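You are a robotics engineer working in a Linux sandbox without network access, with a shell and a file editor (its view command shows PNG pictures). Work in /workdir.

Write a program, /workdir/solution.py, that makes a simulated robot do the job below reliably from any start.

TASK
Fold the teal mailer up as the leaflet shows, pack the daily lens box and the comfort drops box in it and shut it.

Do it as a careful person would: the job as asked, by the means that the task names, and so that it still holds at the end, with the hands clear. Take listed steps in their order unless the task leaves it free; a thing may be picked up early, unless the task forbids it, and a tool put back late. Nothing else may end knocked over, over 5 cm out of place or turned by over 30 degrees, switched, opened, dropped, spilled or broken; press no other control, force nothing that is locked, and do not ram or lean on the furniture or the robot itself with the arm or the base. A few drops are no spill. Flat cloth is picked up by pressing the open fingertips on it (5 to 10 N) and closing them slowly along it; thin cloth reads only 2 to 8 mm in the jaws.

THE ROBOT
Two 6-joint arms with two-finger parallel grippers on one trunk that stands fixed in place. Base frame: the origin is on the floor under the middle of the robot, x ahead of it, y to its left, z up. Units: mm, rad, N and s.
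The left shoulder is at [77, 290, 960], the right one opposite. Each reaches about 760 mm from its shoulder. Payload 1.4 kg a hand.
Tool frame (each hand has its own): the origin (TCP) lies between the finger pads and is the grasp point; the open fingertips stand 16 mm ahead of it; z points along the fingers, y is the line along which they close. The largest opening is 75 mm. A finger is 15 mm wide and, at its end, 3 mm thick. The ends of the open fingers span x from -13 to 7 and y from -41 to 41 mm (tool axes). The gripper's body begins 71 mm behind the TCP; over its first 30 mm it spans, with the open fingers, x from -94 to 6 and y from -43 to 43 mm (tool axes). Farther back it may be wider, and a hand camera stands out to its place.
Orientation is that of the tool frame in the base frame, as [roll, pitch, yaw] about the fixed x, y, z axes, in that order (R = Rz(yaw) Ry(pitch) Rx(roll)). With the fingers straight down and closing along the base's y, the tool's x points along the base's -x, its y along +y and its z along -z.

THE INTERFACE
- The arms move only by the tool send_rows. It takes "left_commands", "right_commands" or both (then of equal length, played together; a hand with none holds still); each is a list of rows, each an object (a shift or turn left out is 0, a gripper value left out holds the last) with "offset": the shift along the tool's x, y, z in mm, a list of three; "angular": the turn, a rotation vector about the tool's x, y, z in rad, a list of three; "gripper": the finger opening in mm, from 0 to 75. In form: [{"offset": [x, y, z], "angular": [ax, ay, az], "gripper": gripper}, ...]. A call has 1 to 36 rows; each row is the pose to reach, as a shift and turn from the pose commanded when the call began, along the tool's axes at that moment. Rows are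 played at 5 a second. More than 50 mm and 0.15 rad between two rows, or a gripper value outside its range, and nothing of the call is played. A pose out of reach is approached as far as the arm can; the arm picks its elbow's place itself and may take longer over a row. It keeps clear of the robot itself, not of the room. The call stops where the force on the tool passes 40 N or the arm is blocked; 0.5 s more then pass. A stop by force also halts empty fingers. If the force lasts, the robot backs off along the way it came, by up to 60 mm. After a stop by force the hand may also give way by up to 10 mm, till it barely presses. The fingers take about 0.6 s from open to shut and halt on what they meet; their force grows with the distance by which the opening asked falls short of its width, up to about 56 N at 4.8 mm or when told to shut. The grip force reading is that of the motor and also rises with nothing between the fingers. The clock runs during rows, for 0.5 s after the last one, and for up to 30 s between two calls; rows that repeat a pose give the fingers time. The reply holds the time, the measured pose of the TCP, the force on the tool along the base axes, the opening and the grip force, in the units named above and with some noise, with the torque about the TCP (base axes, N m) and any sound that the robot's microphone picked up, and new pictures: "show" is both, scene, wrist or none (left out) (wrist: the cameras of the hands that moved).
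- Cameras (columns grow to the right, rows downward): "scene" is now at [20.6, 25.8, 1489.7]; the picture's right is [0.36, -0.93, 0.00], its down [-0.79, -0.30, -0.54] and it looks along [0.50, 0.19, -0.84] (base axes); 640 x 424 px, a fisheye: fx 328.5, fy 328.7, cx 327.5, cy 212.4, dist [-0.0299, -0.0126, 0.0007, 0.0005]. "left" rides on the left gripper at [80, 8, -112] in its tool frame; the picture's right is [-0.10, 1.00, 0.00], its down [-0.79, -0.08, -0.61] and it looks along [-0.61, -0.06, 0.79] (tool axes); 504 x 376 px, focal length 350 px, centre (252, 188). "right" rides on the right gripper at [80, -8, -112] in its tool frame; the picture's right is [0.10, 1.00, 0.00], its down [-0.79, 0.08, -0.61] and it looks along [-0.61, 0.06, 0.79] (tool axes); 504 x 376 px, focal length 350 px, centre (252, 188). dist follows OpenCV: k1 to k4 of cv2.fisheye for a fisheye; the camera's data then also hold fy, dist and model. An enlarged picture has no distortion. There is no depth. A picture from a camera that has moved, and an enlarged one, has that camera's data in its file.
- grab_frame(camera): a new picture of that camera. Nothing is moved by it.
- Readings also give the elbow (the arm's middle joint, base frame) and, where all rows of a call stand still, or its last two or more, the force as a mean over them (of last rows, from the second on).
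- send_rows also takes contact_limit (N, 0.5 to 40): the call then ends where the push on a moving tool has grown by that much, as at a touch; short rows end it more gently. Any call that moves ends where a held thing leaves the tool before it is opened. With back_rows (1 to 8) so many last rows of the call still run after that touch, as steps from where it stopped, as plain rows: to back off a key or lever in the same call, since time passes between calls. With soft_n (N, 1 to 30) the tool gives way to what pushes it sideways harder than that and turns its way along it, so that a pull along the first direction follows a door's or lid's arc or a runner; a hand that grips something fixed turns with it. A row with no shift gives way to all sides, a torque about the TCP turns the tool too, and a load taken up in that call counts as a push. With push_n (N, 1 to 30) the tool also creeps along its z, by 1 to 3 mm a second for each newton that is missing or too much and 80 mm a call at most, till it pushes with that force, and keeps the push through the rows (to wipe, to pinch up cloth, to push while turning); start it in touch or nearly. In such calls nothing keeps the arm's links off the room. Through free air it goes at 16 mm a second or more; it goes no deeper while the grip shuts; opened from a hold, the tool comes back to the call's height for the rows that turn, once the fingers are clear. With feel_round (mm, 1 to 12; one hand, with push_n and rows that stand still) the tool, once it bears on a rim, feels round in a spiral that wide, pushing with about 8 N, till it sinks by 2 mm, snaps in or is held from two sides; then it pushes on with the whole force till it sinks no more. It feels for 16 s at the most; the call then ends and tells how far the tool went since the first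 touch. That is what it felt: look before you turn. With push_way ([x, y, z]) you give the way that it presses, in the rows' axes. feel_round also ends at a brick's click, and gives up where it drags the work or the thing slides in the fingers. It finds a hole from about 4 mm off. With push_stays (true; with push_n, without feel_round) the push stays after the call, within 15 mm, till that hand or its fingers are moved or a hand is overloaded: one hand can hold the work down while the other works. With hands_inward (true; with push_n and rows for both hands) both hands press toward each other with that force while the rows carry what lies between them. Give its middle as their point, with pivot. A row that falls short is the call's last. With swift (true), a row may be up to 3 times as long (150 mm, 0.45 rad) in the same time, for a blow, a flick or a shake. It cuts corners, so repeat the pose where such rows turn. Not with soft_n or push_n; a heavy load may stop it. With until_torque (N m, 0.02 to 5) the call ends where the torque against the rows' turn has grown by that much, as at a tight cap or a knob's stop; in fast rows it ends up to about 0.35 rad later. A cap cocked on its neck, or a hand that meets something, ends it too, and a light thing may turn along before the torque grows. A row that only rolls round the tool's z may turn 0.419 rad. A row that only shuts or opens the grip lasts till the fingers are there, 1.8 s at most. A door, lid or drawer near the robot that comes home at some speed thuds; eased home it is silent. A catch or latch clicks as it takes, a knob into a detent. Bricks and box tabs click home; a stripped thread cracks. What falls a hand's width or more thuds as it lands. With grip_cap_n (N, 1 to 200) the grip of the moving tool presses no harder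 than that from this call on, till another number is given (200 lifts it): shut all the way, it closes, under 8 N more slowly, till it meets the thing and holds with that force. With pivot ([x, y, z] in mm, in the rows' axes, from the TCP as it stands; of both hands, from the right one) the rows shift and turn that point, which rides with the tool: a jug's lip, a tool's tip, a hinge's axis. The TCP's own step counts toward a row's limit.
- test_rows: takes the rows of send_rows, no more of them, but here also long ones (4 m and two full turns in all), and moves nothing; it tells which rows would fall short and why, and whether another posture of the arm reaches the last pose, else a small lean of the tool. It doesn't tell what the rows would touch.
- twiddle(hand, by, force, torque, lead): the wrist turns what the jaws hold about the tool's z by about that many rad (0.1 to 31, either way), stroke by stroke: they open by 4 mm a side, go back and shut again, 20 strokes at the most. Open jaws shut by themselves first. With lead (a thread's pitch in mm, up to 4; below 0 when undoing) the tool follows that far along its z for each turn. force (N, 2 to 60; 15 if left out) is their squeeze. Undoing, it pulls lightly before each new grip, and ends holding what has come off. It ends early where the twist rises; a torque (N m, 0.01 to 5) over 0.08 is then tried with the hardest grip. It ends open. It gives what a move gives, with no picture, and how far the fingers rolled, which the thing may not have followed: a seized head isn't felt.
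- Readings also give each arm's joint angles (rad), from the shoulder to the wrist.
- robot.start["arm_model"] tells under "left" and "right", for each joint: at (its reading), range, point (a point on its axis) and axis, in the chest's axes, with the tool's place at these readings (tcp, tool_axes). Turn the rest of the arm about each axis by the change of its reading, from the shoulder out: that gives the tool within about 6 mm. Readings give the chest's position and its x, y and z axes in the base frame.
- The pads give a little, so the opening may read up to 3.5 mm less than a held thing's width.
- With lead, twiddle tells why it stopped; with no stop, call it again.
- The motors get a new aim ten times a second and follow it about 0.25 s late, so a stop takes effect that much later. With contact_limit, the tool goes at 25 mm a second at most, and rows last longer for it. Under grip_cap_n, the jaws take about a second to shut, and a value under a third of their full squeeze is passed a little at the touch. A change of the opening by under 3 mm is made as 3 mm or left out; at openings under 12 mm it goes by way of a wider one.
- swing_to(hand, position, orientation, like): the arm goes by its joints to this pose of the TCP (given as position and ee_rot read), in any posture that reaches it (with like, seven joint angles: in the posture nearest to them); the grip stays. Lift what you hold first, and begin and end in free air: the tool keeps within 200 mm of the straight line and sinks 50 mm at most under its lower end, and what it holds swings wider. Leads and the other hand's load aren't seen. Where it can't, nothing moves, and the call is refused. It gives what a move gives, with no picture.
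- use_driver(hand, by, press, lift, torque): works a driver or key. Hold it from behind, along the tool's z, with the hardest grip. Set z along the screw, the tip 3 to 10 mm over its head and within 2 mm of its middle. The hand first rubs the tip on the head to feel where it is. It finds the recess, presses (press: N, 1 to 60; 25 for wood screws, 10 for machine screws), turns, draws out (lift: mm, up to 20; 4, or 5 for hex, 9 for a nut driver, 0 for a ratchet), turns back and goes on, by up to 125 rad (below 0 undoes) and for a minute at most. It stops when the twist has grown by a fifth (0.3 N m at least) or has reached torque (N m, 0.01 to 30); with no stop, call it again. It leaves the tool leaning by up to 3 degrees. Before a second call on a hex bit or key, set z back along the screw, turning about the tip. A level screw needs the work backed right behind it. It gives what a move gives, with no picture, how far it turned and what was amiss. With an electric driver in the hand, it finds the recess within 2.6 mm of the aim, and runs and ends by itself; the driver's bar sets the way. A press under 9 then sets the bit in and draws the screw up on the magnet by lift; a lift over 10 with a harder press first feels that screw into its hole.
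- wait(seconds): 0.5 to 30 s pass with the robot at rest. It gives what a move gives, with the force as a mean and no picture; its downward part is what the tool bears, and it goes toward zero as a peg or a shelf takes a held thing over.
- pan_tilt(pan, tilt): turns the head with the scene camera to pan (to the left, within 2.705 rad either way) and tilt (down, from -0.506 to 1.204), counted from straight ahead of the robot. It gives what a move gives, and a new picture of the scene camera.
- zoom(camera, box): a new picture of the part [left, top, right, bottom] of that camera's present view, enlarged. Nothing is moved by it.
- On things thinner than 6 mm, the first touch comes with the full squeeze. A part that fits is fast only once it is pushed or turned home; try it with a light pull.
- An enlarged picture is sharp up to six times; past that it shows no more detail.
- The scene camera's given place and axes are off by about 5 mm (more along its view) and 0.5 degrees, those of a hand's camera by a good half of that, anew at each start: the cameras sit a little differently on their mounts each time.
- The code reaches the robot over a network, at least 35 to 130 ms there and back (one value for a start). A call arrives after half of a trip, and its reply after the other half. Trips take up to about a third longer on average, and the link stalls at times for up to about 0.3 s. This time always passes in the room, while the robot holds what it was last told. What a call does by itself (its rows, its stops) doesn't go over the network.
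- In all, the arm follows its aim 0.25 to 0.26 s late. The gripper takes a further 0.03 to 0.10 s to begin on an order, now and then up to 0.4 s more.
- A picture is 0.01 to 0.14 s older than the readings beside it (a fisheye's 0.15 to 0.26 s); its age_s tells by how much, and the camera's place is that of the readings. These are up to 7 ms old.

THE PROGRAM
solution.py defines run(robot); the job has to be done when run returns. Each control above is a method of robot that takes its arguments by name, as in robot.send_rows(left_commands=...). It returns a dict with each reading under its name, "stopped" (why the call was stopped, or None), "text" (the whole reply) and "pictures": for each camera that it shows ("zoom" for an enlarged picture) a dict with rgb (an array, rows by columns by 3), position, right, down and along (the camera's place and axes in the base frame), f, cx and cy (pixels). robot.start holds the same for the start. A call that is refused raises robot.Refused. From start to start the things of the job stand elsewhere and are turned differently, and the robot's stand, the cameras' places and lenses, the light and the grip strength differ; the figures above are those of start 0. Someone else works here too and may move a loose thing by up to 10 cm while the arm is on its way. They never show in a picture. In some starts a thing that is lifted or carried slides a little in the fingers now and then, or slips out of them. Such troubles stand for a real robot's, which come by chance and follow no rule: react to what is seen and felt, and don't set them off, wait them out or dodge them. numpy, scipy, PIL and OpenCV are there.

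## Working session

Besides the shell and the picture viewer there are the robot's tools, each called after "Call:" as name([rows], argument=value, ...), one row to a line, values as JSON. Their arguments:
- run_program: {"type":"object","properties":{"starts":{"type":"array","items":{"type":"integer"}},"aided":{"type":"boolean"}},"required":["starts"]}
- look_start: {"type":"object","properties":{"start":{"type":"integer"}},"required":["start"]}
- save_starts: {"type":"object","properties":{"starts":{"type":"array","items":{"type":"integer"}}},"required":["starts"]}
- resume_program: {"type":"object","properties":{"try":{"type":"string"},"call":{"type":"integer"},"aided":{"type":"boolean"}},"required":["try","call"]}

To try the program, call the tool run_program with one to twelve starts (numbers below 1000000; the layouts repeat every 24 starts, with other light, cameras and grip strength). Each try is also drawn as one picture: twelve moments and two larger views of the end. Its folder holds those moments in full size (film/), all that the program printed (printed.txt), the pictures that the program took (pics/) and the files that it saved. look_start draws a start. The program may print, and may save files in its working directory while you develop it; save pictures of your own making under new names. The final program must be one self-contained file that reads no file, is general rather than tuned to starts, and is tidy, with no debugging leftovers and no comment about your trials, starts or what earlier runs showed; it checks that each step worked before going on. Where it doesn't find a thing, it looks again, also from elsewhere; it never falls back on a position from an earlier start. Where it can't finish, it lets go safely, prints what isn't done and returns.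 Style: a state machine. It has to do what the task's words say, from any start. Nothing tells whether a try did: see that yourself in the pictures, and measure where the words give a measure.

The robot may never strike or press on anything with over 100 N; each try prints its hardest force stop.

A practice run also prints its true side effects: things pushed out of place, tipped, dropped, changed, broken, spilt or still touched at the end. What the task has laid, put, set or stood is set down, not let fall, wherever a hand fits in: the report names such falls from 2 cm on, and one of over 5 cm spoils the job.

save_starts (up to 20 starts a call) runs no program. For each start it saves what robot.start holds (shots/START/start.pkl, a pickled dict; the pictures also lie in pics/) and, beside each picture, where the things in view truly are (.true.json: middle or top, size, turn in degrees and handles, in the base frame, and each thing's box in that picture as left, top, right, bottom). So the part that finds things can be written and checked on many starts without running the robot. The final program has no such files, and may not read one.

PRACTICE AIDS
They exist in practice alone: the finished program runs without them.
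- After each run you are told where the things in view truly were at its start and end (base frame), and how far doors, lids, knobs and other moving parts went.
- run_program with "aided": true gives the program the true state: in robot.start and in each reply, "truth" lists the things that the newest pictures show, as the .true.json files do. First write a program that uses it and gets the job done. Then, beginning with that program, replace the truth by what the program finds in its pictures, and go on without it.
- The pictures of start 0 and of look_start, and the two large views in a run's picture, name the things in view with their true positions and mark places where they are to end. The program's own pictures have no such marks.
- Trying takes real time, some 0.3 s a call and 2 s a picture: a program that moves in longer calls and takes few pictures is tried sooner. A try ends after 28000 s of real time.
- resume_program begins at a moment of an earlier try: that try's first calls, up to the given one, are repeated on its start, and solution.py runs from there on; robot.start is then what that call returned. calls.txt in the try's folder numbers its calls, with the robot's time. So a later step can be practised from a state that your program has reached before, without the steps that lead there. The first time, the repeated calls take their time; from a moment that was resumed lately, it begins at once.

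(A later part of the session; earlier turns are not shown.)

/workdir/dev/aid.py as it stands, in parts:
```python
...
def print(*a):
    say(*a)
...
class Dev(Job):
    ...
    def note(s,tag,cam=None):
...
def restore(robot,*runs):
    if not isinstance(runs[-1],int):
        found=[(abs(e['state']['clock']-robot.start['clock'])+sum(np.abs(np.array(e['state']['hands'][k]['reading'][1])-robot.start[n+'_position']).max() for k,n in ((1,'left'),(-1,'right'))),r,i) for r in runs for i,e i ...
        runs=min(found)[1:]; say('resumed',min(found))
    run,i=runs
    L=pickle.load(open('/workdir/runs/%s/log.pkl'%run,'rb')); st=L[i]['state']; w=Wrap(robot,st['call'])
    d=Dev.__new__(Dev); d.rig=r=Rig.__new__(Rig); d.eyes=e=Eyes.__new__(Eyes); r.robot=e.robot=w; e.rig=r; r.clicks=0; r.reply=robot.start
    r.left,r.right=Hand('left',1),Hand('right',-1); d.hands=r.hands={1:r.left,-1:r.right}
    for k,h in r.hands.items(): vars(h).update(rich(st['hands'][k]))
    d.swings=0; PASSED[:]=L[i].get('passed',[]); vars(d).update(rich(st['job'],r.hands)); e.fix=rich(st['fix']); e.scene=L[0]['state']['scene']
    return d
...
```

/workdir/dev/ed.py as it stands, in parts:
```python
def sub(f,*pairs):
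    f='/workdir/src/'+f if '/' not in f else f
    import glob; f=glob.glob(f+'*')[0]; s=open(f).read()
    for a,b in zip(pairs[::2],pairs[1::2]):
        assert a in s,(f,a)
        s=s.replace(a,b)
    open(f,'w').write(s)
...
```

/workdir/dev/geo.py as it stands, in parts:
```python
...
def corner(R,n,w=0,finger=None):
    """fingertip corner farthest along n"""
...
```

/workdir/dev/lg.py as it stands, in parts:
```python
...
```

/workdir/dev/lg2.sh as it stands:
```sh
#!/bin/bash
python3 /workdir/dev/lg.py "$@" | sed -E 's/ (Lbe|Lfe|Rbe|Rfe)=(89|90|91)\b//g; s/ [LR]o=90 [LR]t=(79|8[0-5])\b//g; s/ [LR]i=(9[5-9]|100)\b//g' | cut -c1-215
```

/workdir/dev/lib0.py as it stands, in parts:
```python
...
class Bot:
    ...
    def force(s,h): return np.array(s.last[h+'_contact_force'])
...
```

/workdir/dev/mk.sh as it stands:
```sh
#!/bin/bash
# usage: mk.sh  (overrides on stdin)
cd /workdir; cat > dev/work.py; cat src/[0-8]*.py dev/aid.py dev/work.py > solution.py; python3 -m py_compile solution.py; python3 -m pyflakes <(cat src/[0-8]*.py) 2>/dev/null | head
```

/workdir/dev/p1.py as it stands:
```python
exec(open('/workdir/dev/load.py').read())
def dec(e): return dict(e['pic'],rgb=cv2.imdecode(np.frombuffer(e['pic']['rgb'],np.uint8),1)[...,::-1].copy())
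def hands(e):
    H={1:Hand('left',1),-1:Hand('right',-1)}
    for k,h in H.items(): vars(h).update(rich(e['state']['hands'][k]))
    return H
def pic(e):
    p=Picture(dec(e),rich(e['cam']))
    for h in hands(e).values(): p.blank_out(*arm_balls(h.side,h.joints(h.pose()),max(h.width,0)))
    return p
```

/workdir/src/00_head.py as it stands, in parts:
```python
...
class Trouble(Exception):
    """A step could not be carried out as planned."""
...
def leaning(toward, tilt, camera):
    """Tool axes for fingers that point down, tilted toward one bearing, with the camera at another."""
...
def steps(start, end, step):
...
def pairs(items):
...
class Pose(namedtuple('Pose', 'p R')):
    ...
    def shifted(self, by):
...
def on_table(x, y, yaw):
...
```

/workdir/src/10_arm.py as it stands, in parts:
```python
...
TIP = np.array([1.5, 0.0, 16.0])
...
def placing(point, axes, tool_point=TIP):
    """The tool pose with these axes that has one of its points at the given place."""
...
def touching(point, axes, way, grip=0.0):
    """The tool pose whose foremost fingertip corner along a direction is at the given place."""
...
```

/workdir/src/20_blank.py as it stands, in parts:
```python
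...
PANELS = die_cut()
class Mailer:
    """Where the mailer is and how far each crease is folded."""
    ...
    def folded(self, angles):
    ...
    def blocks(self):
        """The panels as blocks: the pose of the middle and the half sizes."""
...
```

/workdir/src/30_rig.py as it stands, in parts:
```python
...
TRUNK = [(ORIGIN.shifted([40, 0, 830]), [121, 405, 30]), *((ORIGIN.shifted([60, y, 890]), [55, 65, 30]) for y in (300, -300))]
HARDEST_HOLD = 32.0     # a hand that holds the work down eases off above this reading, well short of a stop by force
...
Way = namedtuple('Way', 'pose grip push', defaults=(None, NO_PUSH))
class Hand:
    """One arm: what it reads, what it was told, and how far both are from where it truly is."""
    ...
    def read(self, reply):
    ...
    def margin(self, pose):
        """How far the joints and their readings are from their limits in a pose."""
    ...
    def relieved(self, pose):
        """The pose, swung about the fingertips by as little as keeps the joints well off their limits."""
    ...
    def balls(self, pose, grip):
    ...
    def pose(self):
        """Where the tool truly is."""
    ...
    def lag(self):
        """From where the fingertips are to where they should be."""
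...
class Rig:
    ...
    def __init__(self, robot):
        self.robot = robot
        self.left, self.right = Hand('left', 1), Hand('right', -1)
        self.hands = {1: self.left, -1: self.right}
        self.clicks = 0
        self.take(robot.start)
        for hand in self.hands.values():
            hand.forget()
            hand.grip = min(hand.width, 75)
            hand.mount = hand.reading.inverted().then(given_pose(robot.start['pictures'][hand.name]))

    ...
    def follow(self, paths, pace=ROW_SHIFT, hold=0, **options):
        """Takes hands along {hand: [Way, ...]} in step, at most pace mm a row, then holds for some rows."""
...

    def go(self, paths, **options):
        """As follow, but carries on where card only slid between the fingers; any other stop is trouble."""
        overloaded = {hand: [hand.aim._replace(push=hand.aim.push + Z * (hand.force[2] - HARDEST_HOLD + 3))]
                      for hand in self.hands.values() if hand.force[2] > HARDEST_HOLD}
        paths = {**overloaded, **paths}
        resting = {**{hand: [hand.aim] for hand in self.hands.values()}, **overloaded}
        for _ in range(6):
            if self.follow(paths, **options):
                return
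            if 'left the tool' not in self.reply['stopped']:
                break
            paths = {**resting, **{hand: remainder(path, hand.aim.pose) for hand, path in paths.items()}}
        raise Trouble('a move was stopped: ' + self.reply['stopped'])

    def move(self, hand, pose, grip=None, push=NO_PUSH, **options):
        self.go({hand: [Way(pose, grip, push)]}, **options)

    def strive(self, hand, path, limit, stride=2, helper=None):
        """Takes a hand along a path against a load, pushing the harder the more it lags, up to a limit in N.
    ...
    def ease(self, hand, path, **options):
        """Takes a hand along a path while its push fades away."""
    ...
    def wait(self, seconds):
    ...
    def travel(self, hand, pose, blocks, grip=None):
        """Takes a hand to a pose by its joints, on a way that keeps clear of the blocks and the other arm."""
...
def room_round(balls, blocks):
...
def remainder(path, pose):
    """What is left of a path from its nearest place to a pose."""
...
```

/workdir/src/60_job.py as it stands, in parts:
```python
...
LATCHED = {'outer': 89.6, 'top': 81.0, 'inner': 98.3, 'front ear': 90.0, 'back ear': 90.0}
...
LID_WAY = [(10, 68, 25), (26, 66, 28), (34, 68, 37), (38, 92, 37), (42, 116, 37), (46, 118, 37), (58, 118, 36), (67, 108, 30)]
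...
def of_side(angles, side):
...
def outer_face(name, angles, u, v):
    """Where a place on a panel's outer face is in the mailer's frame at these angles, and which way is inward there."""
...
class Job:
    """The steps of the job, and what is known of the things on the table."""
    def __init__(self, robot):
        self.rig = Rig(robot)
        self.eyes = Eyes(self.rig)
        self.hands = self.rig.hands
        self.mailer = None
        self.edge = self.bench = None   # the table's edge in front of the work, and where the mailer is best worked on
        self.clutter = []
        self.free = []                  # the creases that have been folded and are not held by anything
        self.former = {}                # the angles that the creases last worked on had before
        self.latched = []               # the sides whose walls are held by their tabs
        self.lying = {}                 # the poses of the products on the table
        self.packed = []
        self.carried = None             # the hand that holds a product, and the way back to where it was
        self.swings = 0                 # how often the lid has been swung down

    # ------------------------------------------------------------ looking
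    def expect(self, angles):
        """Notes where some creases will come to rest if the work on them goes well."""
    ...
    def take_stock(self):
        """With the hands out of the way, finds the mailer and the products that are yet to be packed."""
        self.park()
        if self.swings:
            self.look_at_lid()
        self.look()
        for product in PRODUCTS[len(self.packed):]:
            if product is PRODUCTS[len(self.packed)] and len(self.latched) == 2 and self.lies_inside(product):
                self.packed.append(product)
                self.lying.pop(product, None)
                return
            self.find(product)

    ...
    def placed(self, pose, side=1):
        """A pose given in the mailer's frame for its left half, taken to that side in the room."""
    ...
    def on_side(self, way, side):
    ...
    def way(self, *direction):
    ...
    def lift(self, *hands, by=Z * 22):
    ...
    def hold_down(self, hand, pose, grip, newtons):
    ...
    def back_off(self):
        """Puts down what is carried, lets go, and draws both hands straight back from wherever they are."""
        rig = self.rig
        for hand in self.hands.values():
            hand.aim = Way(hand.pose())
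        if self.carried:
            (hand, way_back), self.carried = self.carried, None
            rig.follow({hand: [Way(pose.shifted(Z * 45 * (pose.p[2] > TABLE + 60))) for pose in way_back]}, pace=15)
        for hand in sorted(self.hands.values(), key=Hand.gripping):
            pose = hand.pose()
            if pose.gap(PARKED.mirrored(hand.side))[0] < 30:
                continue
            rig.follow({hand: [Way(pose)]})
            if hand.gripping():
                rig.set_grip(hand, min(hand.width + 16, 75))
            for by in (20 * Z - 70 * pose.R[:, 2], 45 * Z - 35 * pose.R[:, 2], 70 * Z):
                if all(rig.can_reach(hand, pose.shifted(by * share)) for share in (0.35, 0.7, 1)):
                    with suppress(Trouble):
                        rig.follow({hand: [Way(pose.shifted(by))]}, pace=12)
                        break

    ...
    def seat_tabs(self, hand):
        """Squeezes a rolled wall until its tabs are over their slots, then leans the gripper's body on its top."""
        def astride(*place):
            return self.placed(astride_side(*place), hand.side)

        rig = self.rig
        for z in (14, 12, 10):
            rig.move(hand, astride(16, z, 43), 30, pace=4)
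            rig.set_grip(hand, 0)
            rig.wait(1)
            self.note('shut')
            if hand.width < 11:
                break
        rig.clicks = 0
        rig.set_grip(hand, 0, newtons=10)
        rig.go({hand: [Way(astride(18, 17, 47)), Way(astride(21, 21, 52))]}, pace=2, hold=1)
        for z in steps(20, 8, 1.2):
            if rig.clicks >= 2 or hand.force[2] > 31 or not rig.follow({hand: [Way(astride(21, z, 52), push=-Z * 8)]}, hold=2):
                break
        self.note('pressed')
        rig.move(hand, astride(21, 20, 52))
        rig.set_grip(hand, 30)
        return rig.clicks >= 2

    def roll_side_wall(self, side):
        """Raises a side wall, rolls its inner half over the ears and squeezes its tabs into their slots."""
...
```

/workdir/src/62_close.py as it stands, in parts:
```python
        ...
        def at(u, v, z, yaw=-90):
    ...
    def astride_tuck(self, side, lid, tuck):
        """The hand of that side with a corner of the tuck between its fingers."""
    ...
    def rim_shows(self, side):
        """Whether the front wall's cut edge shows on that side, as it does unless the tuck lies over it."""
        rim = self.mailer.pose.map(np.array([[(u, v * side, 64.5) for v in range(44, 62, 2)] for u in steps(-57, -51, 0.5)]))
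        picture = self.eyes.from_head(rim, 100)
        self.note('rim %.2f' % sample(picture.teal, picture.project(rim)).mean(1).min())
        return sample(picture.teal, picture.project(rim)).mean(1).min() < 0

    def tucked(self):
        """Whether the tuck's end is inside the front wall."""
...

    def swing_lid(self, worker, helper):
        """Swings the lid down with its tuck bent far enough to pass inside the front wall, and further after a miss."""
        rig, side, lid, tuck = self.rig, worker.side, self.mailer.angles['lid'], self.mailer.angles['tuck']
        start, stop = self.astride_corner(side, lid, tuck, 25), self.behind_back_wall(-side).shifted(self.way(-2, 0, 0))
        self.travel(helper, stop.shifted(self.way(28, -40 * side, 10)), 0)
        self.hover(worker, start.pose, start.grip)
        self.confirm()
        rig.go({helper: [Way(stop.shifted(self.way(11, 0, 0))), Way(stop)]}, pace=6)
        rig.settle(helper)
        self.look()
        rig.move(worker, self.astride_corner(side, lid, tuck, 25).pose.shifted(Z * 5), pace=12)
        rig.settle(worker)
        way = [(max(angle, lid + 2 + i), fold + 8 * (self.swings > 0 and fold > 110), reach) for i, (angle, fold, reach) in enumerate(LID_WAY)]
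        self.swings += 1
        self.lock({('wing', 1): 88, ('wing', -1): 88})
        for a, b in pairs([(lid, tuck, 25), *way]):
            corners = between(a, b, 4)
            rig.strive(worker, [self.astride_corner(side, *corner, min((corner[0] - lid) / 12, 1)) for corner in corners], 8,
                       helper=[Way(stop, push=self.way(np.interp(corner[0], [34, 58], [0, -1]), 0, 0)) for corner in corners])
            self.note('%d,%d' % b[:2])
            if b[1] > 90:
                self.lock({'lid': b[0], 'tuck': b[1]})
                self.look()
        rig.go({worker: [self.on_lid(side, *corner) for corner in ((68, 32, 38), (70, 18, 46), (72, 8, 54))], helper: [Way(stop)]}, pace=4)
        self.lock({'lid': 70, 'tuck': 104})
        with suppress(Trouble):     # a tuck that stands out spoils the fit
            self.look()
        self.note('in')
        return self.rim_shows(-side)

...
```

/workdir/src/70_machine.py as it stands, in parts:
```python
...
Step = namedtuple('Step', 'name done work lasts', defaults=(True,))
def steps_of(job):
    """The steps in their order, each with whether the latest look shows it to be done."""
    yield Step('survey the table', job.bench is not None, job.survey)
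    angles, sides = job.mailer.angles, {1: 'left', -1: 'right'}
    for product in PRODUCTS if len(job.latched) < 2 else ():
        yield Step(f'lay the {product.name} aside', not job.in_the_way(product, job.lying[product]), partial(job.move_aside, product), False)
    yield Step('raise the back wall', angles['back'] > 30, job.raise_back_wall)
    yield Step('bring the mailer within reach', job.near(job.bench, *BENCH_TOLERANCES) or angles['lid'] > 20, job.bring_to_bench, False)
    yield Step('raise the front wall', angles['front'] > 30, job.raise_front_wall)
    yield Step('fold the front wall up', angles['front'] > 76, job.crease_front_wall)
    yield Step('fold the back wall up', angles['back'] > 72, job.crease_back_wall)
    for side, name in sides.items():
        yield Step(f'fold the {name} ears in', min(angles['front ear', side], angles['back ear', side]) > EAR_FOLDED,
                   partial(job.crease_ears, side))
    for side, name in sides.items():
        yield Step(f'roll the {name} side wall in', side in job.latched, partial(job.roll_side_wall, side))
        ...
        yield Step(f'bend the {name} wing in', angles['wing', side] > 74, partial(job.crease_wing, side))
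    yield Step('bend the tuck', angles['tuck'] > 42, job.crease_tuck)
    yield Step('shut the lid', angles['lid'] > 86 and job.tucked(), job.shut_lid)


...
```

View /workdir/pics/s.png

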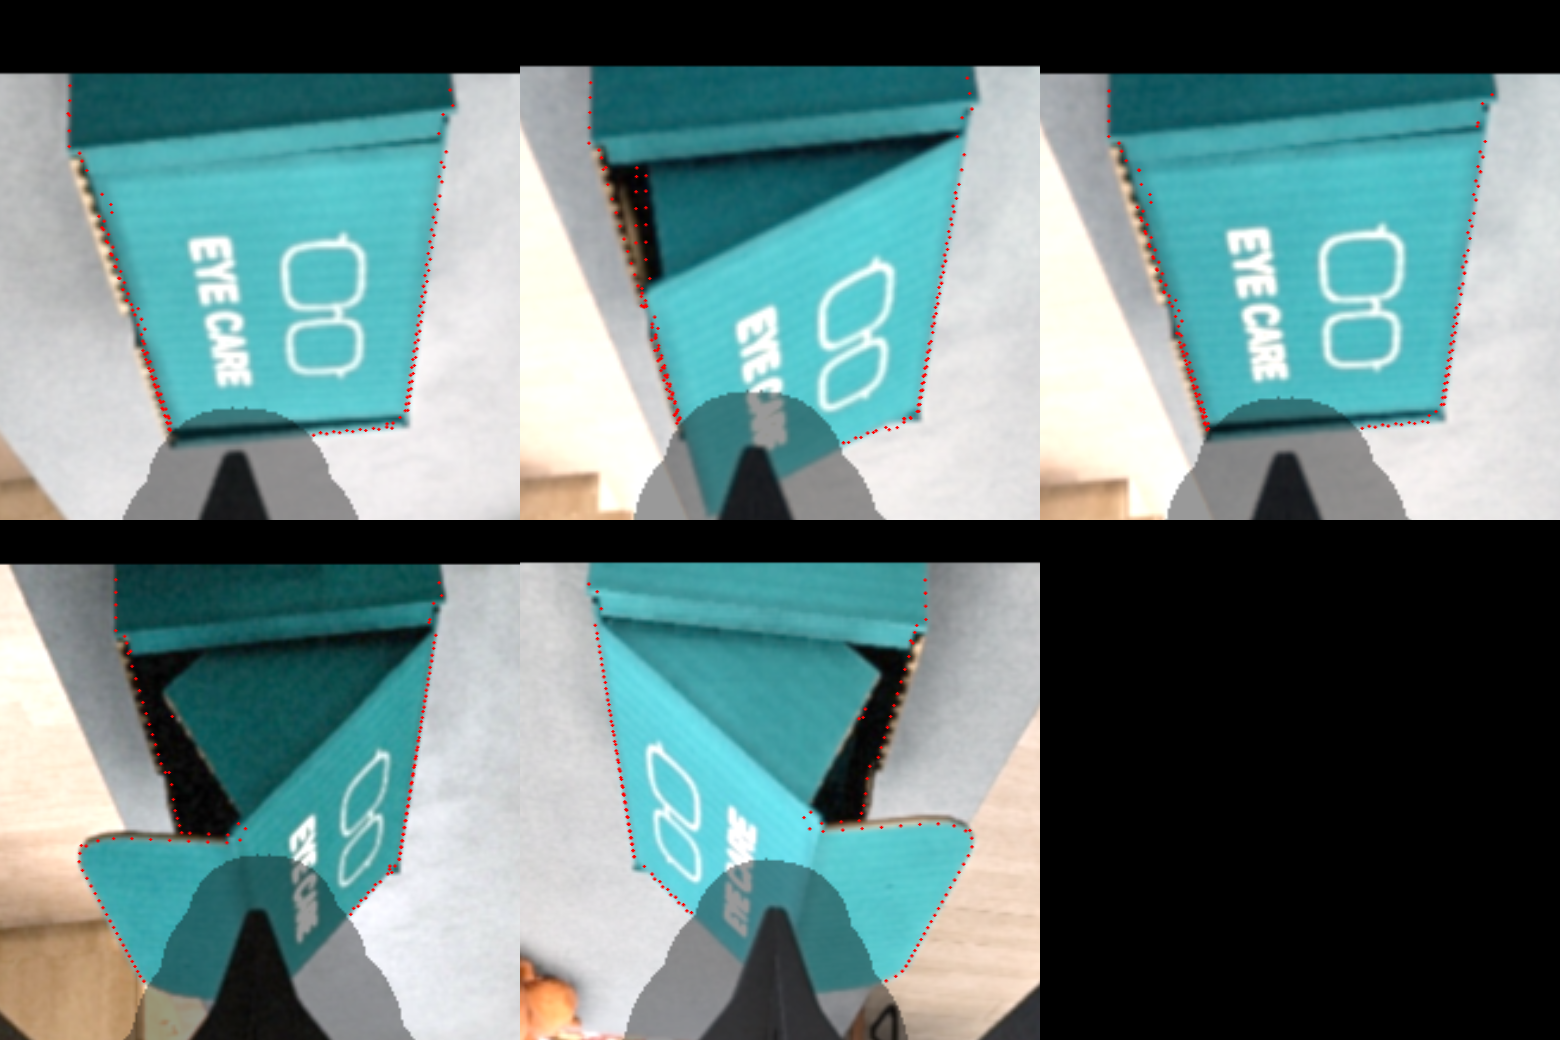

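```bash
cd /workdir && for f in runs/06[3-6]_start*/log.txt; do echo -n "$(echo $f | cut -c6-16): "; grep -h SOUND $f | sed -E "s/ *SOUND \['heard: //; s/'\]//" | tr '\n' '|'; echo; done; grep -h "pressed:" runs/06[4-6]_start*/log.txt | grep "lid=" | sed -E 's/.*lid=/lid=/; s/ +/ /g' | cut -c1-150
cat > /tmp/b.py <<'E'
exec(open('/workdir/dev/p1.py').read())
np.set_printoptions(precision=2)
for side in (1,-1):
  h=Hand('x',side)
  for bx,by in ((385,-50),(385,50),(405,0),(370,-50),(370,50)):
    j=Job.__new__(Job); j.mailer=Mailer(on_table(bx,by,0),{'back':90,'front':90,'lid':44,'tuck':55,('wing',1):88,('wing',-1):88,**of_side(LATCHED,1),**of_side(LATCHED,-1)})
    out=[]
    for lid,tuck in ((55,55),(44,55),(25,65),(0,85),(-25,102)):
        p=j.astride_tuck(side,lid,tuck); r=h.relieved(p); out.append('%.2f/%.2f/%d'%(h.margin(p),h.margin(r),room_round(h.balls(r,45),TRUNK)))
    o2=[]
    for ln in ((-90,50,75),(-90,55,90),(-88,60,160),(-75,55,130)):
        p=j.placed(touching(np.array([-35,83,66]),leaning(*ln),-Z),side)
        c,r=h.balls(p,0); keep=np.linalg.norm(c-p.at(TIP),axis=1)>35
        o2.append('%.2f/%d/%d'%(h.margin(p),room_round((c,r),TRUNK),min(room_round((c[keep],r[keep]),j.mailer.folded({'lid':l,'tuck':t}).blocks()) for l,t in((55,55),(44,55),(25,65),(0,85)))))
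    print(side,bx,by,out,o2)
E
python3 /tmp/b.py
```

```text
063_start0/: 
064_start10: click, click|click, click|
064_start2/: click, click|click, click|
064_start4/: click, click|click, click|
064_start5/: 
064_start6/: click, click|click, click|
064_start7/: click, click|click, click|
064_start8/: click, click|click, click|
064_start9/: click, click|click, click|
065_start0/: click, click|click, click|
065_start1/: click, click|click, click|
065_start11: click, click|click, click|
065_start3/: click, click|click, click|
065_start5/: click, click|click, click|
065_start6/: click, click|click, click|
066_start0/: click, click|
066_start1/: click, click|click, click|
066_start10: click, click|click, click|
066_start3/: click, click|click, click|
066_start9/: click, click|click, click|
lid=92 tuck=88 | l e[ 0 0 -1] F[ 0 0 -1] w0.0 r e[ 0 -1 -1] F[0 1 3] w54.4 P[ 0 0 -1]
lid=92 tuck=88 | l e[3 1 0] F[-2 2 2] w54.0 P[1 0 0] r e[2 1 3] F[1 0 0] w0.0
lid=91 tuck=88 | l e[2 0 1] F[ 1 0 -1] w0.0 r e[ 1 -1 -1] F[-1 -1 2] w53.8 P[ 0 0 -1]
lid=92 tuck=88 | l e[0 0 1] F[-1 0 1] w0.0 r e[0 0 0] F[-1 -4 5] w53.8 P[ 0 1 -1]
lid=92 tuck=88 | l e[ 2 -1 2] F[0 0 0] w0.0 r e[ 0 -1 -1] F[-3 -2 4] w54.4 P[ 0 1 -2]
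lid=91 tuck=88 | l e[ 1 -1 0] F[-2 1 0] w54.0 P[0 0 0] r e[2 1 2] F[1 1 0] w0.0
lid=76 tuck=100 | l e[ 1 -1 1] F[ 2 1 -1] w0.0 r e[14 8 10] F[-1 -2 20] w54.3 P[ -2 1 -12]
lid=87 tuck=40 | r e[7 4 5] F[-3 -4 15] w53.8 P[-1 1 -5]
lid=92 tuck=88 | l e[0 1 0] F[-4 3 6] w53.9 P[ 1 0 -1] r e[1 1 1] F[-3 0 2] w0.0
lid=92 tuck=88 | l e[ 1 0 -1] F[-3 1 1] w54.5 P[ 0 -1 -1] r e[ 1 0 -1] F[ 0 0 -1] w0.0
lid=92 tuck=88 | l e[ 1 0 -1] F[-2 2 8] w54.4 P[ 0 0 -2] r e[1 0 0] F[-2 0 0] w0.0
lid=91 tuck=89 | r e[ 1 0 -1] F[-3 -1 1] w53.6 P[ 1 1 -1]
lid=91 tuck=89 | r e[1 0 0] F[2 1 2] w53.6 P[ 0 1 -1]
lid=92 tuck=88 | l e[2 0 0] F[-2 0 0] w0.0 r e[1 0 0] F[-2 -2 6] w53.9 P[ 1 1 -2]
lid=92 tuck=88 | r e[2 1 0] F[-3 -3 4] w53.9 P[ 0 0 -1]
lid=92 tuck=88 | r e[3 1 1] F[-1 -1 2] w54.2 P[ 1 1 -2]
1 385 -50 ['-0.87/-0.76/39', '-0.63/-0.45/49', '-0.28/-0.08/79', '0.00/0.11/112', '0.26/0.26/134'] ['0.78/140/3', '0.72/142/4', '0.60/94/19', '0.66/103/7']
1 385 50 ['-1.13/-1.10/14', '-0.84/-0.73/35', '-0.40/-0.15/79', '-0.05/0.11/112', '0.27/0.27/134'] ['0.55/140/3', '0.59/142/4', '0.50/94/19', '0.59/103/7']
1 405 0 ['-0.91/-0.85/46', '-0.65/-0.51/64', '-0.28/-0.06/98', '0.02/0.12/126', '0.31/0.31/152'] ['0.73/158/3', '0.64/162/4', '0.53/114/19', '0.69/123/7']
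1 370 -50 ['-0.93/-0.80/28', '-0.69/-0.50/34', '-0.34/-0.13/64', '-0.04/0.12/105', '0.22/0.22/120'] ['0.72/125/3', '0.70/127/4', '0.61/79/19', '0.60/88/7']
1 370 50 ['-1.21/-1.17/3', '-0.93/-0.79/21', '-0.47/-0.20/64', '-0.10/0.12/104', '0.23/0.23/121'] ['0.56/125/3', '0.60/127/4', '0.50/79/19', '0.53/88/7']
-1 385 -50 ['-1.13/-1.10/14', '-0.84/-0.73/35', '-0.40/-0.15/79', '-0.05/0.11/112', '0.27/0.27/134'] ['0.55/140/3', '0.59/142/4', '0.50/94/19', '0.59/103/7']
-1 385 50 ['-0.87/-0.76/39', '-0.63/-0.45/49', '-0.28/-0.08/79', '0.00/0.11/112', '0.26/0.26/134'] ['0.78/140/3', '0.72/142/4', '0.60/94/19', '0.66/103/7']
-1 405 0 ['-0.91/-0.85/46', '-0.65/-0.51/64', '-0.28/-0.06/98', '0.02/0.12/126', '0.31/0.31/152'] ['0.73/158/3', '0.64/162/4', '0.53/114/19', '0.69/123/7']
-1 370 -50 ['-1.21/-1.17/3', '-0.93/-0.79/21', '-0.47/-0.20/64', '-0.10/0.12/104', '0.23/0.23/121'] ['0.56/125/3', '0.60/127/4', '0.50/79/19', '0.53/88/7']
-1 370 50 ['-0.93/-0.80/28', '-0.69/-0.50/34', '-0.34/-0.13/64', '-0.04/0.12/105', '0.22/0.22/120'] ['0.72/125/3', '0.70/127/4', '0.61/79/19', '0.60/88/7']
```

```bash
cd /workdir && cat dev/ed.py && cat > /tmp/e.py <<'E'
exec(open('/workdir/dev/ed.py').read())
import re
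def rep(f,a,b):
    p='/workdir/src/'+f; s=open(p).read(); assert s.count(a)==1,(f,a,s.count(a)); open(p,'w').write(s.replace(a,b))
s=open('/workdir/src/30_rig.py').read()
old=s[s.index('    def go(self, paths, **options):'):s.index('    def move(self, hand, pose, grip=None')]
rep('30_rig.py',old,'''    def go(self, paths, **options):
        """As follow, but carries on where card only slid between the fingers or a hand that holds the work down was jolted."""
        resting = {hand: hand.aim for hand in self.hands.values() if hand not in paths}
        renewed = {hand: aim._replace(push=aim.push + Z * (hand.force[2] - HARDEST_HOLD + 3))
                   for hand, aim in resting.items() if hand.force[2] > HARDEST_HOLD}
        for _ in range(6):
            if self.follow({**{hand: [aim] for hand, aim in renewed.items()}, **paths}, **options):
                return
            stopped = self.reply['stopped']
            jolted = [hand for hand, aim in resting.items() if aim.push[2] < -8 and f'({hand.name} hand): the force' in stopped]
            if not jolted and 'left the tool' not in stopped:
                break
            resting = renewed = {hand: aim._replace(push=aim.push * (0.7 if hand in jolted else 1))
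                                 for hand, aim in {**resting, **renewed}.items()}
            paths = {hand: remainder(path, hand.aim.pose) for hand, path in paths.items()}
        raise Trouble('a move was stopped: ' + self.reply['stopped'])

''')
rep('30_rig.py','''        self.clicks = 0
''','''        self.clicks = 0     # how many tabs have been heard to click home
''')
rep('60_job.py','''        rig.clicks = 0
''','')
rep('60_job.py','''        rig = self.rig
        for z in (14, 12, 10):''','''        rig, tabs = self.rig, 2 * len(self.latched) + 2
        for z in (14, 12, 10):''')
rep('60_job.py','if rig.clicks >= 2 or','if rig.clicks >= tabs or')
rep('60_job.py','return rig.clicks >= 2','return rig.clicks >= tabs')
rep('60_job.py','''        self.swings = 0                 # how often the lid has been swung down
''','''        self.lid_down = False           # whether the lid has been swung down
        self.lid_home = False           # and whether it was felt to go all the way
''')
rep('60_job.py','if self.swings:','if self.lid_down:')
rep('62_close.py','steps(-57, -51, 0.5)','steps(-64, -46, 0.5)')
rep('62_close.py','''to pass inside the front wall, and further after a miss."""''','''to pass inside the front wall. Returns whether it did."""''')
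rep('62_close.py','''        way = [(max(angle, lid + 2 + i), fold + 8 * (self.swings > 0 and fold > 110), reach) for i, (angle, fold, reach) in enumerate(LID_WAY)]
        self.swings += 1
''','''        self.lid_down = True
''')
rep('62_close.py','pairs([(lid, tuck, 25), *way])','pairs([(lid, tuck, 25), *(corner for corner in LID_WAY if corner[0] > lid)])')
rep('62_close.py','''        self.note('pressed')
        rig.wait(25)
''','''        self.note('pressed')
        if np.linalg.norm(worker.lag()) > 6:
            raise Trouble('the lid does not go home')
        rig.wait(25)
        self.lid_home = True
''')
rep('62_close.py','''    def swing_lid(self, worker, helper):''','''    def under_tuck(self, side, lid, push=0.0):
        """The hand of that side with its fingertips under the bent tuck, clear of it unless they push."""
        spot, inward = outer_face('tuck', {'back': 90, 'lid': lid, 'tuck': self.mailer.angles['tuck']}, 252, 48)
        return self.on_side(Way(placing(spot + 13 * inward, leaning(-88, 75, 170)), 0, -inward * push), side)

    def reopen_lid(self):
        """Lifts a lid that is half down, with its tuck outside, upright again."""
        side, lid = (1 if self.mailer.pose.p[1] > 0 else -1), self.mailer.angles['lid']
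        rig, worker, holder = self.rig, self.hands[side], self.hands[-side]
        self.hold_down(holder, self.placed(touching(np.array([-38, 85, 66]), leaning(-88, 60, 160), -Z), -side), 0, 10)
        under = self.under_tuck(side, lid + 6).pose
        self.travel(worker, under.shifted(self.way(0, 55 * side, 10)), 0)
        rig.move(worker, under, pace=12)
        self.note('under')
        rig.strive(worker, [self.under_tuck(side, angle, np.clip((lid - angle) / 12, 0, 2)) for angle in steps(lid, -32, 6)], 6, stride=3)
        self.note('opened')
        rig.wait(5)
        rig.ease(worker, [self.under_tuck(side, angle) for angle in steps(-32, 14, 6)])
        self.expect({'lid': -3, 'tuck': 52})
        self.lid_down = False
        self.lift(worker, by=self.way(0, 55 * side, 10))
        self.lift(holder, by=self.way(0, -30 * side, 25))

    def swing_lid(self, worker, helper):''')
rep('70_machine.py','''    yield Step('bend the tuck', angles['tuck'] > 42, job.crease_tuck)
    yield Step('shut the lid', angles['lid'] > 86 and job.tucked(), job.shut_lid)''','''    yield Step('open the lid again', angles['lid'] < 20 or job.tucked(), job.reopen_lid, False)
    yield Step('bend the tuck', angles['tuck'] > 42, job.crease_tuck, False)
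    yield Step('shut the lid', job.lid_home and angles['lid'] > 78 and job.tucked(), job.shut_lid)''')
E
python3 /tmp/e.py; sed -i 's/d.swings=0; /d.lid_down=bool(st["job"].get("swings")); d.lid_home=False; r.clicks=2*len(st["job"]["latched"]); /' dev/aid.py
cat > /tmp/b.py <<'E'
exec(open('/workdir/dev/p1.py').read())
for side in (1,):
  h=Hand('x',side)
  for bx,by,yaw in ((385,0,0),(385,60,4),(410,0,-5),(365,0,5),(365,60,-5)):
    j=Job.__new__(Job); j.mailer=Mailer(on_table(bx,by,yaw),{'back':90,'front':90,'lid':44,'tuck':55,('wing',1):88,('wing',-1):88,**of_side(LATCHED,1),**of_side(LATCHED,-1)})
    out=[]
    for lid in (62,50,30,10,-10,-32):
        p=j.under_tuck(side,lid).pose; r=h.relieved(p); c,rr=h.balls(r,0); B=dict(zip(PANELS,j.mailer.folded({'lid':lid}).blocks()))
        out.append('%.2f/%.2f/%d/t%d/w%d'%(h.margin(p),h.margin(r),room_round((c,rr),TRUNK),room_round((c,rr),[B['tuck']]),room_round((c,rr),[v for k,v in B.items() if k!='tuck'])))
    p=j.under_tuck(side,50).pose.shifted(j.way(0,55,10))
    print(side,bx,by,out,'%.2f'%h.margin(p))
E
python3 /tmp/b.py
```

```text
def sub(f,*pairs):
    f='/workdir/src/'+f if '/' not in f else f
    import glob; f=glob.glob(f+'*')[0]; s=open(f).read()
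    for a,b in zip(pairs[::2],pairs[1::2]):
        assert a in s,(f,a)
        s=s.replace(a,b)
    open(f,'w').write(s)
def cut(f,a,b,new):
    import glob; f=glob.glob('/workdir/src/'+f+'*')[0]; s=open(f).read(); i=s.index(a); j=s.index(b,i) if b else len(s)
    open(f,'w').write(s[:i]+new+s[j:])
1 385 0 ['0.35/0.35/59/t-8/w-3', '0.34/0.34/66/t-9/w-3', '0.33/0.33/94/t-9/w1', '0.32/0.32/133/t-9/w8', '0.31/0.31/173/t-9/w10', '0.30/0.30/214/t-9/w11'] 0.25
1 385 60 ['0.28/0.28/47/t-8/w-3', '0.27/0.27/54/t-9/w-3', '0.27/0.27/82/t-9/w1', '0.26/0.26/121/t-9/w8', '0.26/0.26/161/t-9/w10', '0.25/0.25/201/t-9/w11'] 0.23
1 410 0 ['0.27/0.27/101/t-8/w-3', '0.27/0.27/108/t-9/w-3', '0.27/0.27/134/t-9/w1', '0.26/0.26/171/t-9/w8', '0.26/0.26/212/t-9/w10', '0.25/0.25/243/t-9/w11'] 0.23
1 365 0 ['0.45/0.45/24/t-8/w-3', '0.44/0.44/31/t-9/w-3', '0.42/0.42/61/t-9/w1', '0.40/0.40/101/t-9/w8', '0.37/0.37/140/t-9/w10', '0.35/0.35/179/t-9/w11'] 0.30
1 365 60 ['0.23/0.23/56/t-8/w-3', '0.23/0.23/63/t-9/w-3', '0.23/0.23/91/t-9/w1', '0.23/0.23/129/t-9/w8', '0.23/0.23/169/t-9/w10', '0.23/0.23/210/t-9/w11'] 0.28
```

```bash
cd /workdir && cat > /tmp/b.py <<'E'
exec(open('/workdir/dev/p1.py').read())
h=Hand('x',1)
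j=Job.__new__(Job); j.mailer=Mailer(on_table(385,40,0),{'back':90,'front':90,'lid':44,'tuck':55,('wing',1):88,('wing',-1):88,**of_side(LATCHED,1),**of_side(LATCHED,-1)})
for ln,u,v,off in (((-88,75,170),252,48,19),((-88,75,170),256,52,17),((-80,75,170),256,52,17),((-75,78,175),256,52,16),((-70,80,180),256,52,16)):
    out=[]
    for lid in (56,50,44,25,0,-32):
        spot,inward=outer_face('tuck',{'back':90,'lid':lid,'tuck':55},u,v); p=j.placed(placing(spot+off*inward,leaning(*ln)))
        r=h.relieved(p); c,rr=h.balls(r,0); B=dict(zip(PANELS,j.mailer.folded({'lid':min(lid,44)}).blocks()))
        out.append('%.2f/%d/t%d/w%d/o%d'%(h.margin(p),room_round((c,rr),TRUNK),room_round((c,rr),[B['tuck']]),room_round((c,rr),[B['wing',1]]),room_round((c,rr),[v for k,v in B.items() if k not in('tuck',('wing',1))])))
    print(ln,u,v,off,out)
E
python3 /tmp/b.py
```

```text
(-88, 75, 170) 252 48 19 ['0.27/64/t13/w-9/o12', '0.27/68/t4/w-5/o6', '0.27/73/t-5/w-3/o-1', '0.26/100/t-6/w1/o0', '0.26/148/t-8/w4/o13', '0.25/208/t-6/w6/o24']
(-88, 75, 170) 256 52 17 ['0.26/60/t14/w-7/o17', '0.26/63/t3/w-4/o10', '0.26/69/t-4/w0/o2', '0.26/98/t-5/w5/o6', '0.25/148/t-5/w8/o18', '0.25/209/t-3/w10/o27']
(-80, 75, 170) 256 52 17 ['0.35/46/t13/w-5/o21', '0.35/49/t2/w0/o13', '0.35/54/t-4/w4/o6', '0.34/81/t-4/w7/o13', '0.33/130/t-4/w9/o22', '0.32/192/t-4/w9/o30']
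(-75, 78, 175) 256 52 16 ['0.37/35/t13/w-3/o23', '0.38/39/t2/w1/o17', '0.38/44/t-4/w6/o11', '0.38/69/t-4/w8/o16', '0.37/119/t-2/w8/o24', '0.35/181/t-2/w7/o31']
(-70, 80, 180) 256 52 16 ['0.05/29/t13/w-3/o22', '0.13/29/t3/w2/o22', '0.21/34/t-4/w7/o15', '0.42/59/t-3/w8/o19', '0.43/108/t-1/w7/o25', '0.42/171/t-1/w5/o31']
```

```bash
cd /workdir && python3 - <<'E'
exec(open('/workdir/dev/ed.py').read())
sub('62','252, 48)','256, 52)','placing(spot + 13 * inward, leaning(-88, 75, 170))','placing(spot + 17 * inward, leaning(-80, 75, 170))','self.under_tuck(side, lid + 6)','self.under_tuck(side, lid + 5)')
E
(cat dev/inject.py; echo "TRIES_A_STEP=3; RESUME=('066_start1','066_start9','066_start0'); ACTIVE[:]=['drop3d']") | dev/mk.sh; python3 dev/mock2.py 0 2>&1 | tail -3
```

```text
0 18 steps 789 s; cpu 9 ['Done: the mailer is folded, packed and shut.'] ['Done: the mailer is folded, packed and shut.'] {}
```

Call:
resume_program(try="066_start1", call=1412, aided=true)

```text
start 1: the program ran to its end; ended at 1457 s after 388 calls; force stops 0; side effects: none; picture: runs/067_start1/film.png
truly, at the start (base frame, mm): teal mailer middle [483.0, -112.0, 741.0], turned -118.0 degrees; daily lens box middle [498.0, 208.0, 750.0], turned 85.0 degrees; teal mailer inside top [487.0, -114.0, 743.0], turned -118.0 degrees; comfort drops box middle [438.0, -487.0, 749.0], turned -11.0 degrees; teal mailer right front ear middle [358.0, -169.0, 741.0], turned to -0.0 degrees (shut 90.0, open 0.0); teal mailer right wall top middle [411.0, -249.0, 741.0], turned to 0.0 degrees (shut 90.0, open 0.0); teal mailer right inner wall middle [395.0, -279.0, 741.0], turned to 0.0 degrees (shut 90.0, open 0.0); teal mailer right outer wall middle [427.0, -218.0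, 741.0], turned to -0.0 degrees (shut 90.0, open 0.0); teal mailer front wall middle [408.0, -72.0, 741.0], turned to 0.0 degrees (shut 90.0, open 0.0); teal mailer right back ear middle [507.0, -247.0, 741.0], turned to 0.0 degrees (shut 90.0, open 0.0); teal mailer back wall middle [559.0, -152.0, 741.0], turned to -0.0 degrees (shut 90.0, open 0.0); teal mailer right lid wing middle [586.0, -280.0, 741.0], turned to 0.0 degrees (shut 90.0, open 0.0); teal mailer left front ear middle [460.0, 23.0, 741.0], turned to -0.0 degrees (shut 90.0, open 0.0); teal mailer left outer wall middle [539.0, -6.0, 741.0], turned to -0.0 degrees (shut 90.0, open 0.0); teal mailer lid middle [633.0, -191.0, 741.0], turned to -0.0 degrees (shut 90.0, open 0.0); orange t-shirt middle [652.0, 337.0, 768.0], its own corners (two of the hem, then the upper outer ends) [[589.0, 355.0, 742.0], [618.0, 268.0, 742.0], [648.0, 241.0, 741.0], [608.0, 419.0, 741.0]], the middle of its top edge [752.0, 316.0, 742.0], 20% lying open
truly, at the end (base frame, mm): teal mailer middle [386.0, -48.0, 741.0], turned -93.0 degrees; teal mailer right wall top middle [382.0, -133.0, 805.0], turned to 83.3 degrees (shut 90.0, open 0.0); teal mailer right front ear middle [352.0, -131.0, 772.0], turned to 89.5 degrees (shut 90.0, open 0.0); teal mailer right outer wall middle [382.0, -136.0, 773.0], turned to 89.6 degrees (shut 90.0, open 0.0); teal mailer right inner wall middle [382.0, -129.0, 774.0], turned to 96.0 degrees (shut 90.0, open 0.0); teal mailer right lid wing middle [384.0, -125.0, 779.0], turned to 89.1 degrees (shut 90.0, open 0.0); orange t-shirt middle [652.0, 337.0, 768.0], its own corners (two of the hem, then the upper outer ends) [[589.0, 355.0, 742.0], [618.0, 268.0, 742.0], [648.0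, 241.0, 741.0], [608.0, 419.0, 741.0]], the middle of its top edge [752.0, 316.0, 742.0], 20% lying open; teal mailer lid middle [387.0, -48.0, 802.0], turned to 91.5 degrees (shut 90.0, open 0.0)
truly, parts that move: teal mailer right front ear turns from 90 (shut) to 0 (open) degrees: -0 at the start, -19.9 to 153.8 on the way, 89.5 at the end; teal mailer right wall top turns from 90 (shut) to 0 (open) degrees: 0 at the start, 0 to 99.6 on the way, 83.3 at the end; teal mailer right inner wall turns from 90 (shut) to 0 (open) degrees: 0 at the start, 0 to 110.8 on the way, 96 at the end; teal mailer right outer wall turns from 90 (shut) to 0 (open) degrees: -0 at the start, -0 to 90.4 on the way, 89.6 at the end; teal mailer front wall turns from 90 (shut) to 0 (open) degrees: 0 at the start, -3.4 to 143.6 on the way, 89.4 at the end; teal mailer right back ear turns from 90 (shut) to 0 (open) degrees: 0 at the start, -1.2 to 151.3 on the way, 89.5 at the end; teal mailer back wall turns from 90 (shut) to 0 (open) degrees: -0 at the start, -0.5 to 100.7 on the way, 91 at the end; teal mailer right lid wing turns from 90 (shut) to 0 (open) degrees: 0 at the start, 0 to 141.9 on the way, 89.1 at the end
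Trouble: the mailer cannot be made out
Done: the mailer is folded, packed and shut.
```

```bash
cd /workdir; python3 dev/lg.py 067_start1 | sed -E 's/ (Lbe|Lfe|Rbe|Rfe)=(89|90|91)\b//g; s/ [LR]o=90//g; s/ [LR]t=(79|8[0-5])\b//g; s/ [LR]i=(9[5-9]|100)\b//g' | cut -c1-190
```

```text
resumed (np.float64(0.30000000000001137), '066_start1', 194)
@1412 [0] t=1147.8 OPEN THE LID AGAIN
[1] look q0.82 M(393,-50) y-1 err(-2,-5) 0.1 t0 
[2] under: M(395,-45,741) y-1 t0 Lw=88 Rw=88 tuck=56 | l e[-3 4 -5] F[0 1 13] w0.0 P[0 0 -10] r e[-1 0 -2] F[1 -1 2] w0.0
[3] opened: M(400,-44,746) y2 t3 Lw=83 Rw=82 back=89 front=90 lid=-20 tuck=42 | l e[-3 5 -6] F[0 2 13] w0.0 P[0 0 -10] r e[1 0 0] F[0 -1 2] w0.0 P[1 1 1]
[4] look q0.70 M(409,-46) y8 err(-1,-5) -0.6 t0 Rw=88/82
@1455 [6] t=1188.2 BRING THE MAILER WITHIN REACH
. pinched r e[1 0 0] F[-4 -1 2] w2.2
[8] look q0.77 M(387,-50) y0 err(-1,-4) 0.0 t0 Rw=88/82
@1480 [9] t=1210.5 SHUT THE LID
[12] 10,68: M(388,-46,741) y0 t0 Lw=83 Rw=82 back=90 front=89 lid=18 tuck=50 | l e[0 0 1] F[1 -1 0] w0.0 P[-1 0 -1] r e[0 0 -1] F[3 0 0] w41.2 P[-1 2 -2]
[13] 26,66: M(384,-45,741) y2 t0 Lw=86 Rw=86 back=91 front=89 lid=31 tuck=60 | l e[-1 1 -1] F[2 0 1] w0.0 P[-1 0 -1] r e[0 -1 -1] F[4 1 2] w44.2 P[0 1 -2]
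[14] 34,68: M(384,-45,741) y2 t0 Lw=88 Rw=88 back=91 lid=40 tuck=60 | l e[0 0 0] F[3 -1 -2] w0.0 P[-1 0 0] r e[1 -1 0] F[-1 -2 1] w51.4 P[0 1 -2]
[15] 38,92: M(390,-45,741) y1 t0 Lw=88 Rw=88 back=91 front=89 lid=56 tuck=61 | l e[0 0 1] F[2 -1 0] w0.0 P[-1 1 -1] r e[1 0 0] F[0 1 1] w45.5 P[2 1 -3]
[16] look q0.56 M(388,-50) y0 err(-2,-5) -0.5 t0 lid=38/56 tuck=92/61
[17] look1 q0.54 M(388,-50) y0 err(-2,-5) -0.5 t0 lid=38/56 tuck=92/61
[18] 42,116: M(386,-42,741) y0 t0 Lw=88 Rw=88 back=91 front=89 lid=61 tuck=55 | l e[-3 0 0] F[-4 1 1] w0.0 P[-2 0 -1] r e[5 0 4] F[2 1 0] w36.9 P[1 1 -3]
[19] look q0.50 M(385,-47) y-0 err(-1,-5) -0.1 t0 lid=42/61 tuck=116/55
[20] look1 q0.55 M(384,-46) y0 err(-1,-4) -0.7 t0 lid=42/61 tuck=116/55
from [('shut_lid', 1953), ('swing_lid', 2221), ('swing_lid', 1938), ('look', 1157)]
Trouble: the mailer cannot be made out
at l e[-3 0 0] F[-4 1 1] w0.0 P[-2 0 -1] r e[5 0 4] F[2 1 0] w36.9 P[1 1 -3]
[21] trouble: M(385,-42,741) y1 t0 Lw=88 Rw=88 back=91 front=89 lid=61 tuck=55 | l e[-3 0 0] F[-4 1 1] w0.0 P[-2 0 -1] r e[5 0 4] F[2 1 0] w36.9 P[1 1 -3]
[22] look q0.26 M(378,-50) y2 err(8,-4) -1.5 t0 lid=42/31 tuck=116/55
[23] look1 q0.74 M(368,-51) y3 err(-2,-5) -0.6 t0 lid=42/31 tuck=116/55
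[24] look q0.64 M(368,-50) y3 err(-2,-4) -0.6 t0 lid=42/31 tuck=116/55
[25] look1 q0.66 M(368,-50) y3 err(-2,-4) -0.6 t0 lid=42/31 tuck=116/55
[26] side q0.90 lid=31/31 tuck=49/55 [-2. -3. -3.]
[27] look q0.73 M(369,-51) y3 err(-1,-5) -0.7 t0 tuck=49/55
@1593 [28] t=1282.6 OPEN THE LID AGAIN
[30] under: M(370,-46,741) y4 t0 Lw=86 Rw=86 front=89 lid=30 tuck=55 | l e[-1 1 -2] F[-1 0 14] w0.0 P[0 0 -10] r e[-4 -1 -1] F[1 -2 0] w0.0
[31] opened: M(374,-43,744) y6 t1 Lw=83 Rw=82 back=89 front=89 lid=-24 tuck=37 | l e[-1 1 -3] F[0 1 14] w0.0 P[0 0 -10] r e[1 0 -1] F[2 -1 -1] w0.0 P[1 1 1]
[32] look q0.71 M(375,-49) y7 err(-1,-5) -0.3 t0 Rw=88/82
[33] look1 q0.72 M(375,-49) y7 err(-1,-5) -0.2 t0 Rw=88/82
@1632 [35] t=1320.6 BRING THE MAILER WITHIN REACH
. pinched r e[-2 0 1] F[2 1 0] w2.2
[37] look q0.79 M(382,-50) y-0 err(-1,-5) -0.3 t0 Rw=88/82
@1657 [38] t=1342.8 SHUT THE LID
[41] 10,68: M(383,-45,741) y0 t0 Lw=83 Rw=82 back=90 front=89 lid=17 tuck=51 | l e[0 0 1] F[2 0 -2] w0.0 P[0 0 0] r e[0 0 -1] F[4 1 2] w41.2 P[0 1 -2]
[42] 26,66: M(383,-45,741) y0 t0 Lw=86 Rw=86 back=91 front=89 lid=30 tuck=59 | l e[0 0 0] F[4 -1 -2] w0.0 P[0 0 0] r e[0 0 0] F[5 1 1] w44.2 P[0 0 0]
[43] 34,68: M(383,-45,741) y0 t0 Lw=88 Rw=88 back=91 front=89 lid=40 tuck=61 | l e[-1 0 0] F[1 1 -2] w0.0 P[0 0 0] r e[-1 -1 -1] F[3 1 1] w51.2 P[0 1 -2]
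[44] 38,92: M(387,-43,741) y-1 t0 Lw=88 Rw=88 back=91 front=89 lid=45 tuck=84 | l e[1 -1 0] F[3 0 0] w0.0 P[-1 0 -1] r e[-1 0 0] F[2 1 2] w45.6 P[3 2 -3]
[45] look q0.84 M(386,-48) y-1 err(-1,-5) -0.2 t0 lid=38/45 tuck=92/84
[46] 42,116: M(387,-41,741) y-2 t0 Lw=88 Rw=88 back=91 front=89 lid=40 tuck=125 | l e[0 0 0] F[6 -2 -2] w0.0 P[-2 0 -1] r e[2 0 3] F[-1 0 1] w36.1 P[5 3 -4]
[47] look q0.85 M(385,-46) y-2 err(-2,-5) -0.5 t0 tuck=116/125
[48] 46,118: M(387,-43,741) y-3 t0 Lw=88 Rw=88 back=91 front=89 lid=47 tuck=124 | l e[1 0 0] F[5 -1 -1] w0.0 P[-2 0 -1] r e[-2 -2 -3] F[-2 2 0] w35.6 P[3 2 -3]
[50] 58,118: M(387,-46,742) y-3 t0 Lw=88 Rw=88 back=91 front=89 lid=60 tuck=126 | l e[1 0 0] F[0 1 0] w0.0 P[-2 0 0] r e[-2 -3 -3] F[-2 -1 -2] w33.3 P[5 3 -4]
[51] look q0.81 M(383,-52) y-4 err(-4,-6) -0.5 t0 tuck=118/126
[52] 67,108: M(386,-51,741) y-3 t0 Lw=89 Rw=89 back=91 front=89 lid=69 tuck=114 | l e[0 0 1] F[6 -2 -1] w0.0 P[-2 0 -1] r e[-2 -2 -3] F[-1 -1 4] w33.5 P[4 2 -5]
[53] look q0.78 M(383,-56) y-3 err(-3,-5) -0.5 t0 tuck=108/114
[54] look q0.81 M(385,-55) y-3 err(2,-4) -1.4 t0 
[55] in: M(383,-51,741) y-2 t0 Lw=89 Rw=89 back=91 front=89 lid=73 tuck=102 | l e[2 0 2] F[4 -1 -1] w0.0 r e[4 -2 0] F[-1 0 3] w54.0 P[-1 0 -3]
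[56] rim -1.00: M(383,-51,741) y-2 t0 Lw=89 Rw=89 back=91 front=89 lid=73 tuck=102 | l e[2 0 2] F[4 -1 -1] w0.0 r e[4 -2 0] F[-1 0 3] w54.0 P[-1 0 -3]
[57] pressed: M(386,-48,741) y-3 t0 Lw=89 Rw=89 back=91 front=89 lid=92 tuck=88 | l e[2 0 2] F[2 0 -2] w0.0 r e[0 0 0] F[-1 -2 6] w53.8 P[1 1 -2]
[58] look q0.90 M(385,-53) y-3 err(-1,-5) 0.0 t0 
[59] side q0.89 lid=84/92 tuck=81/88 [-3. -1. -1.]
[60] look q0.73 M(384,-52) y-3 err(-2,-4) 0.1 t0 lid=84/92
Done: the mailer is folded, packed and shut.
end t=1456.8
```

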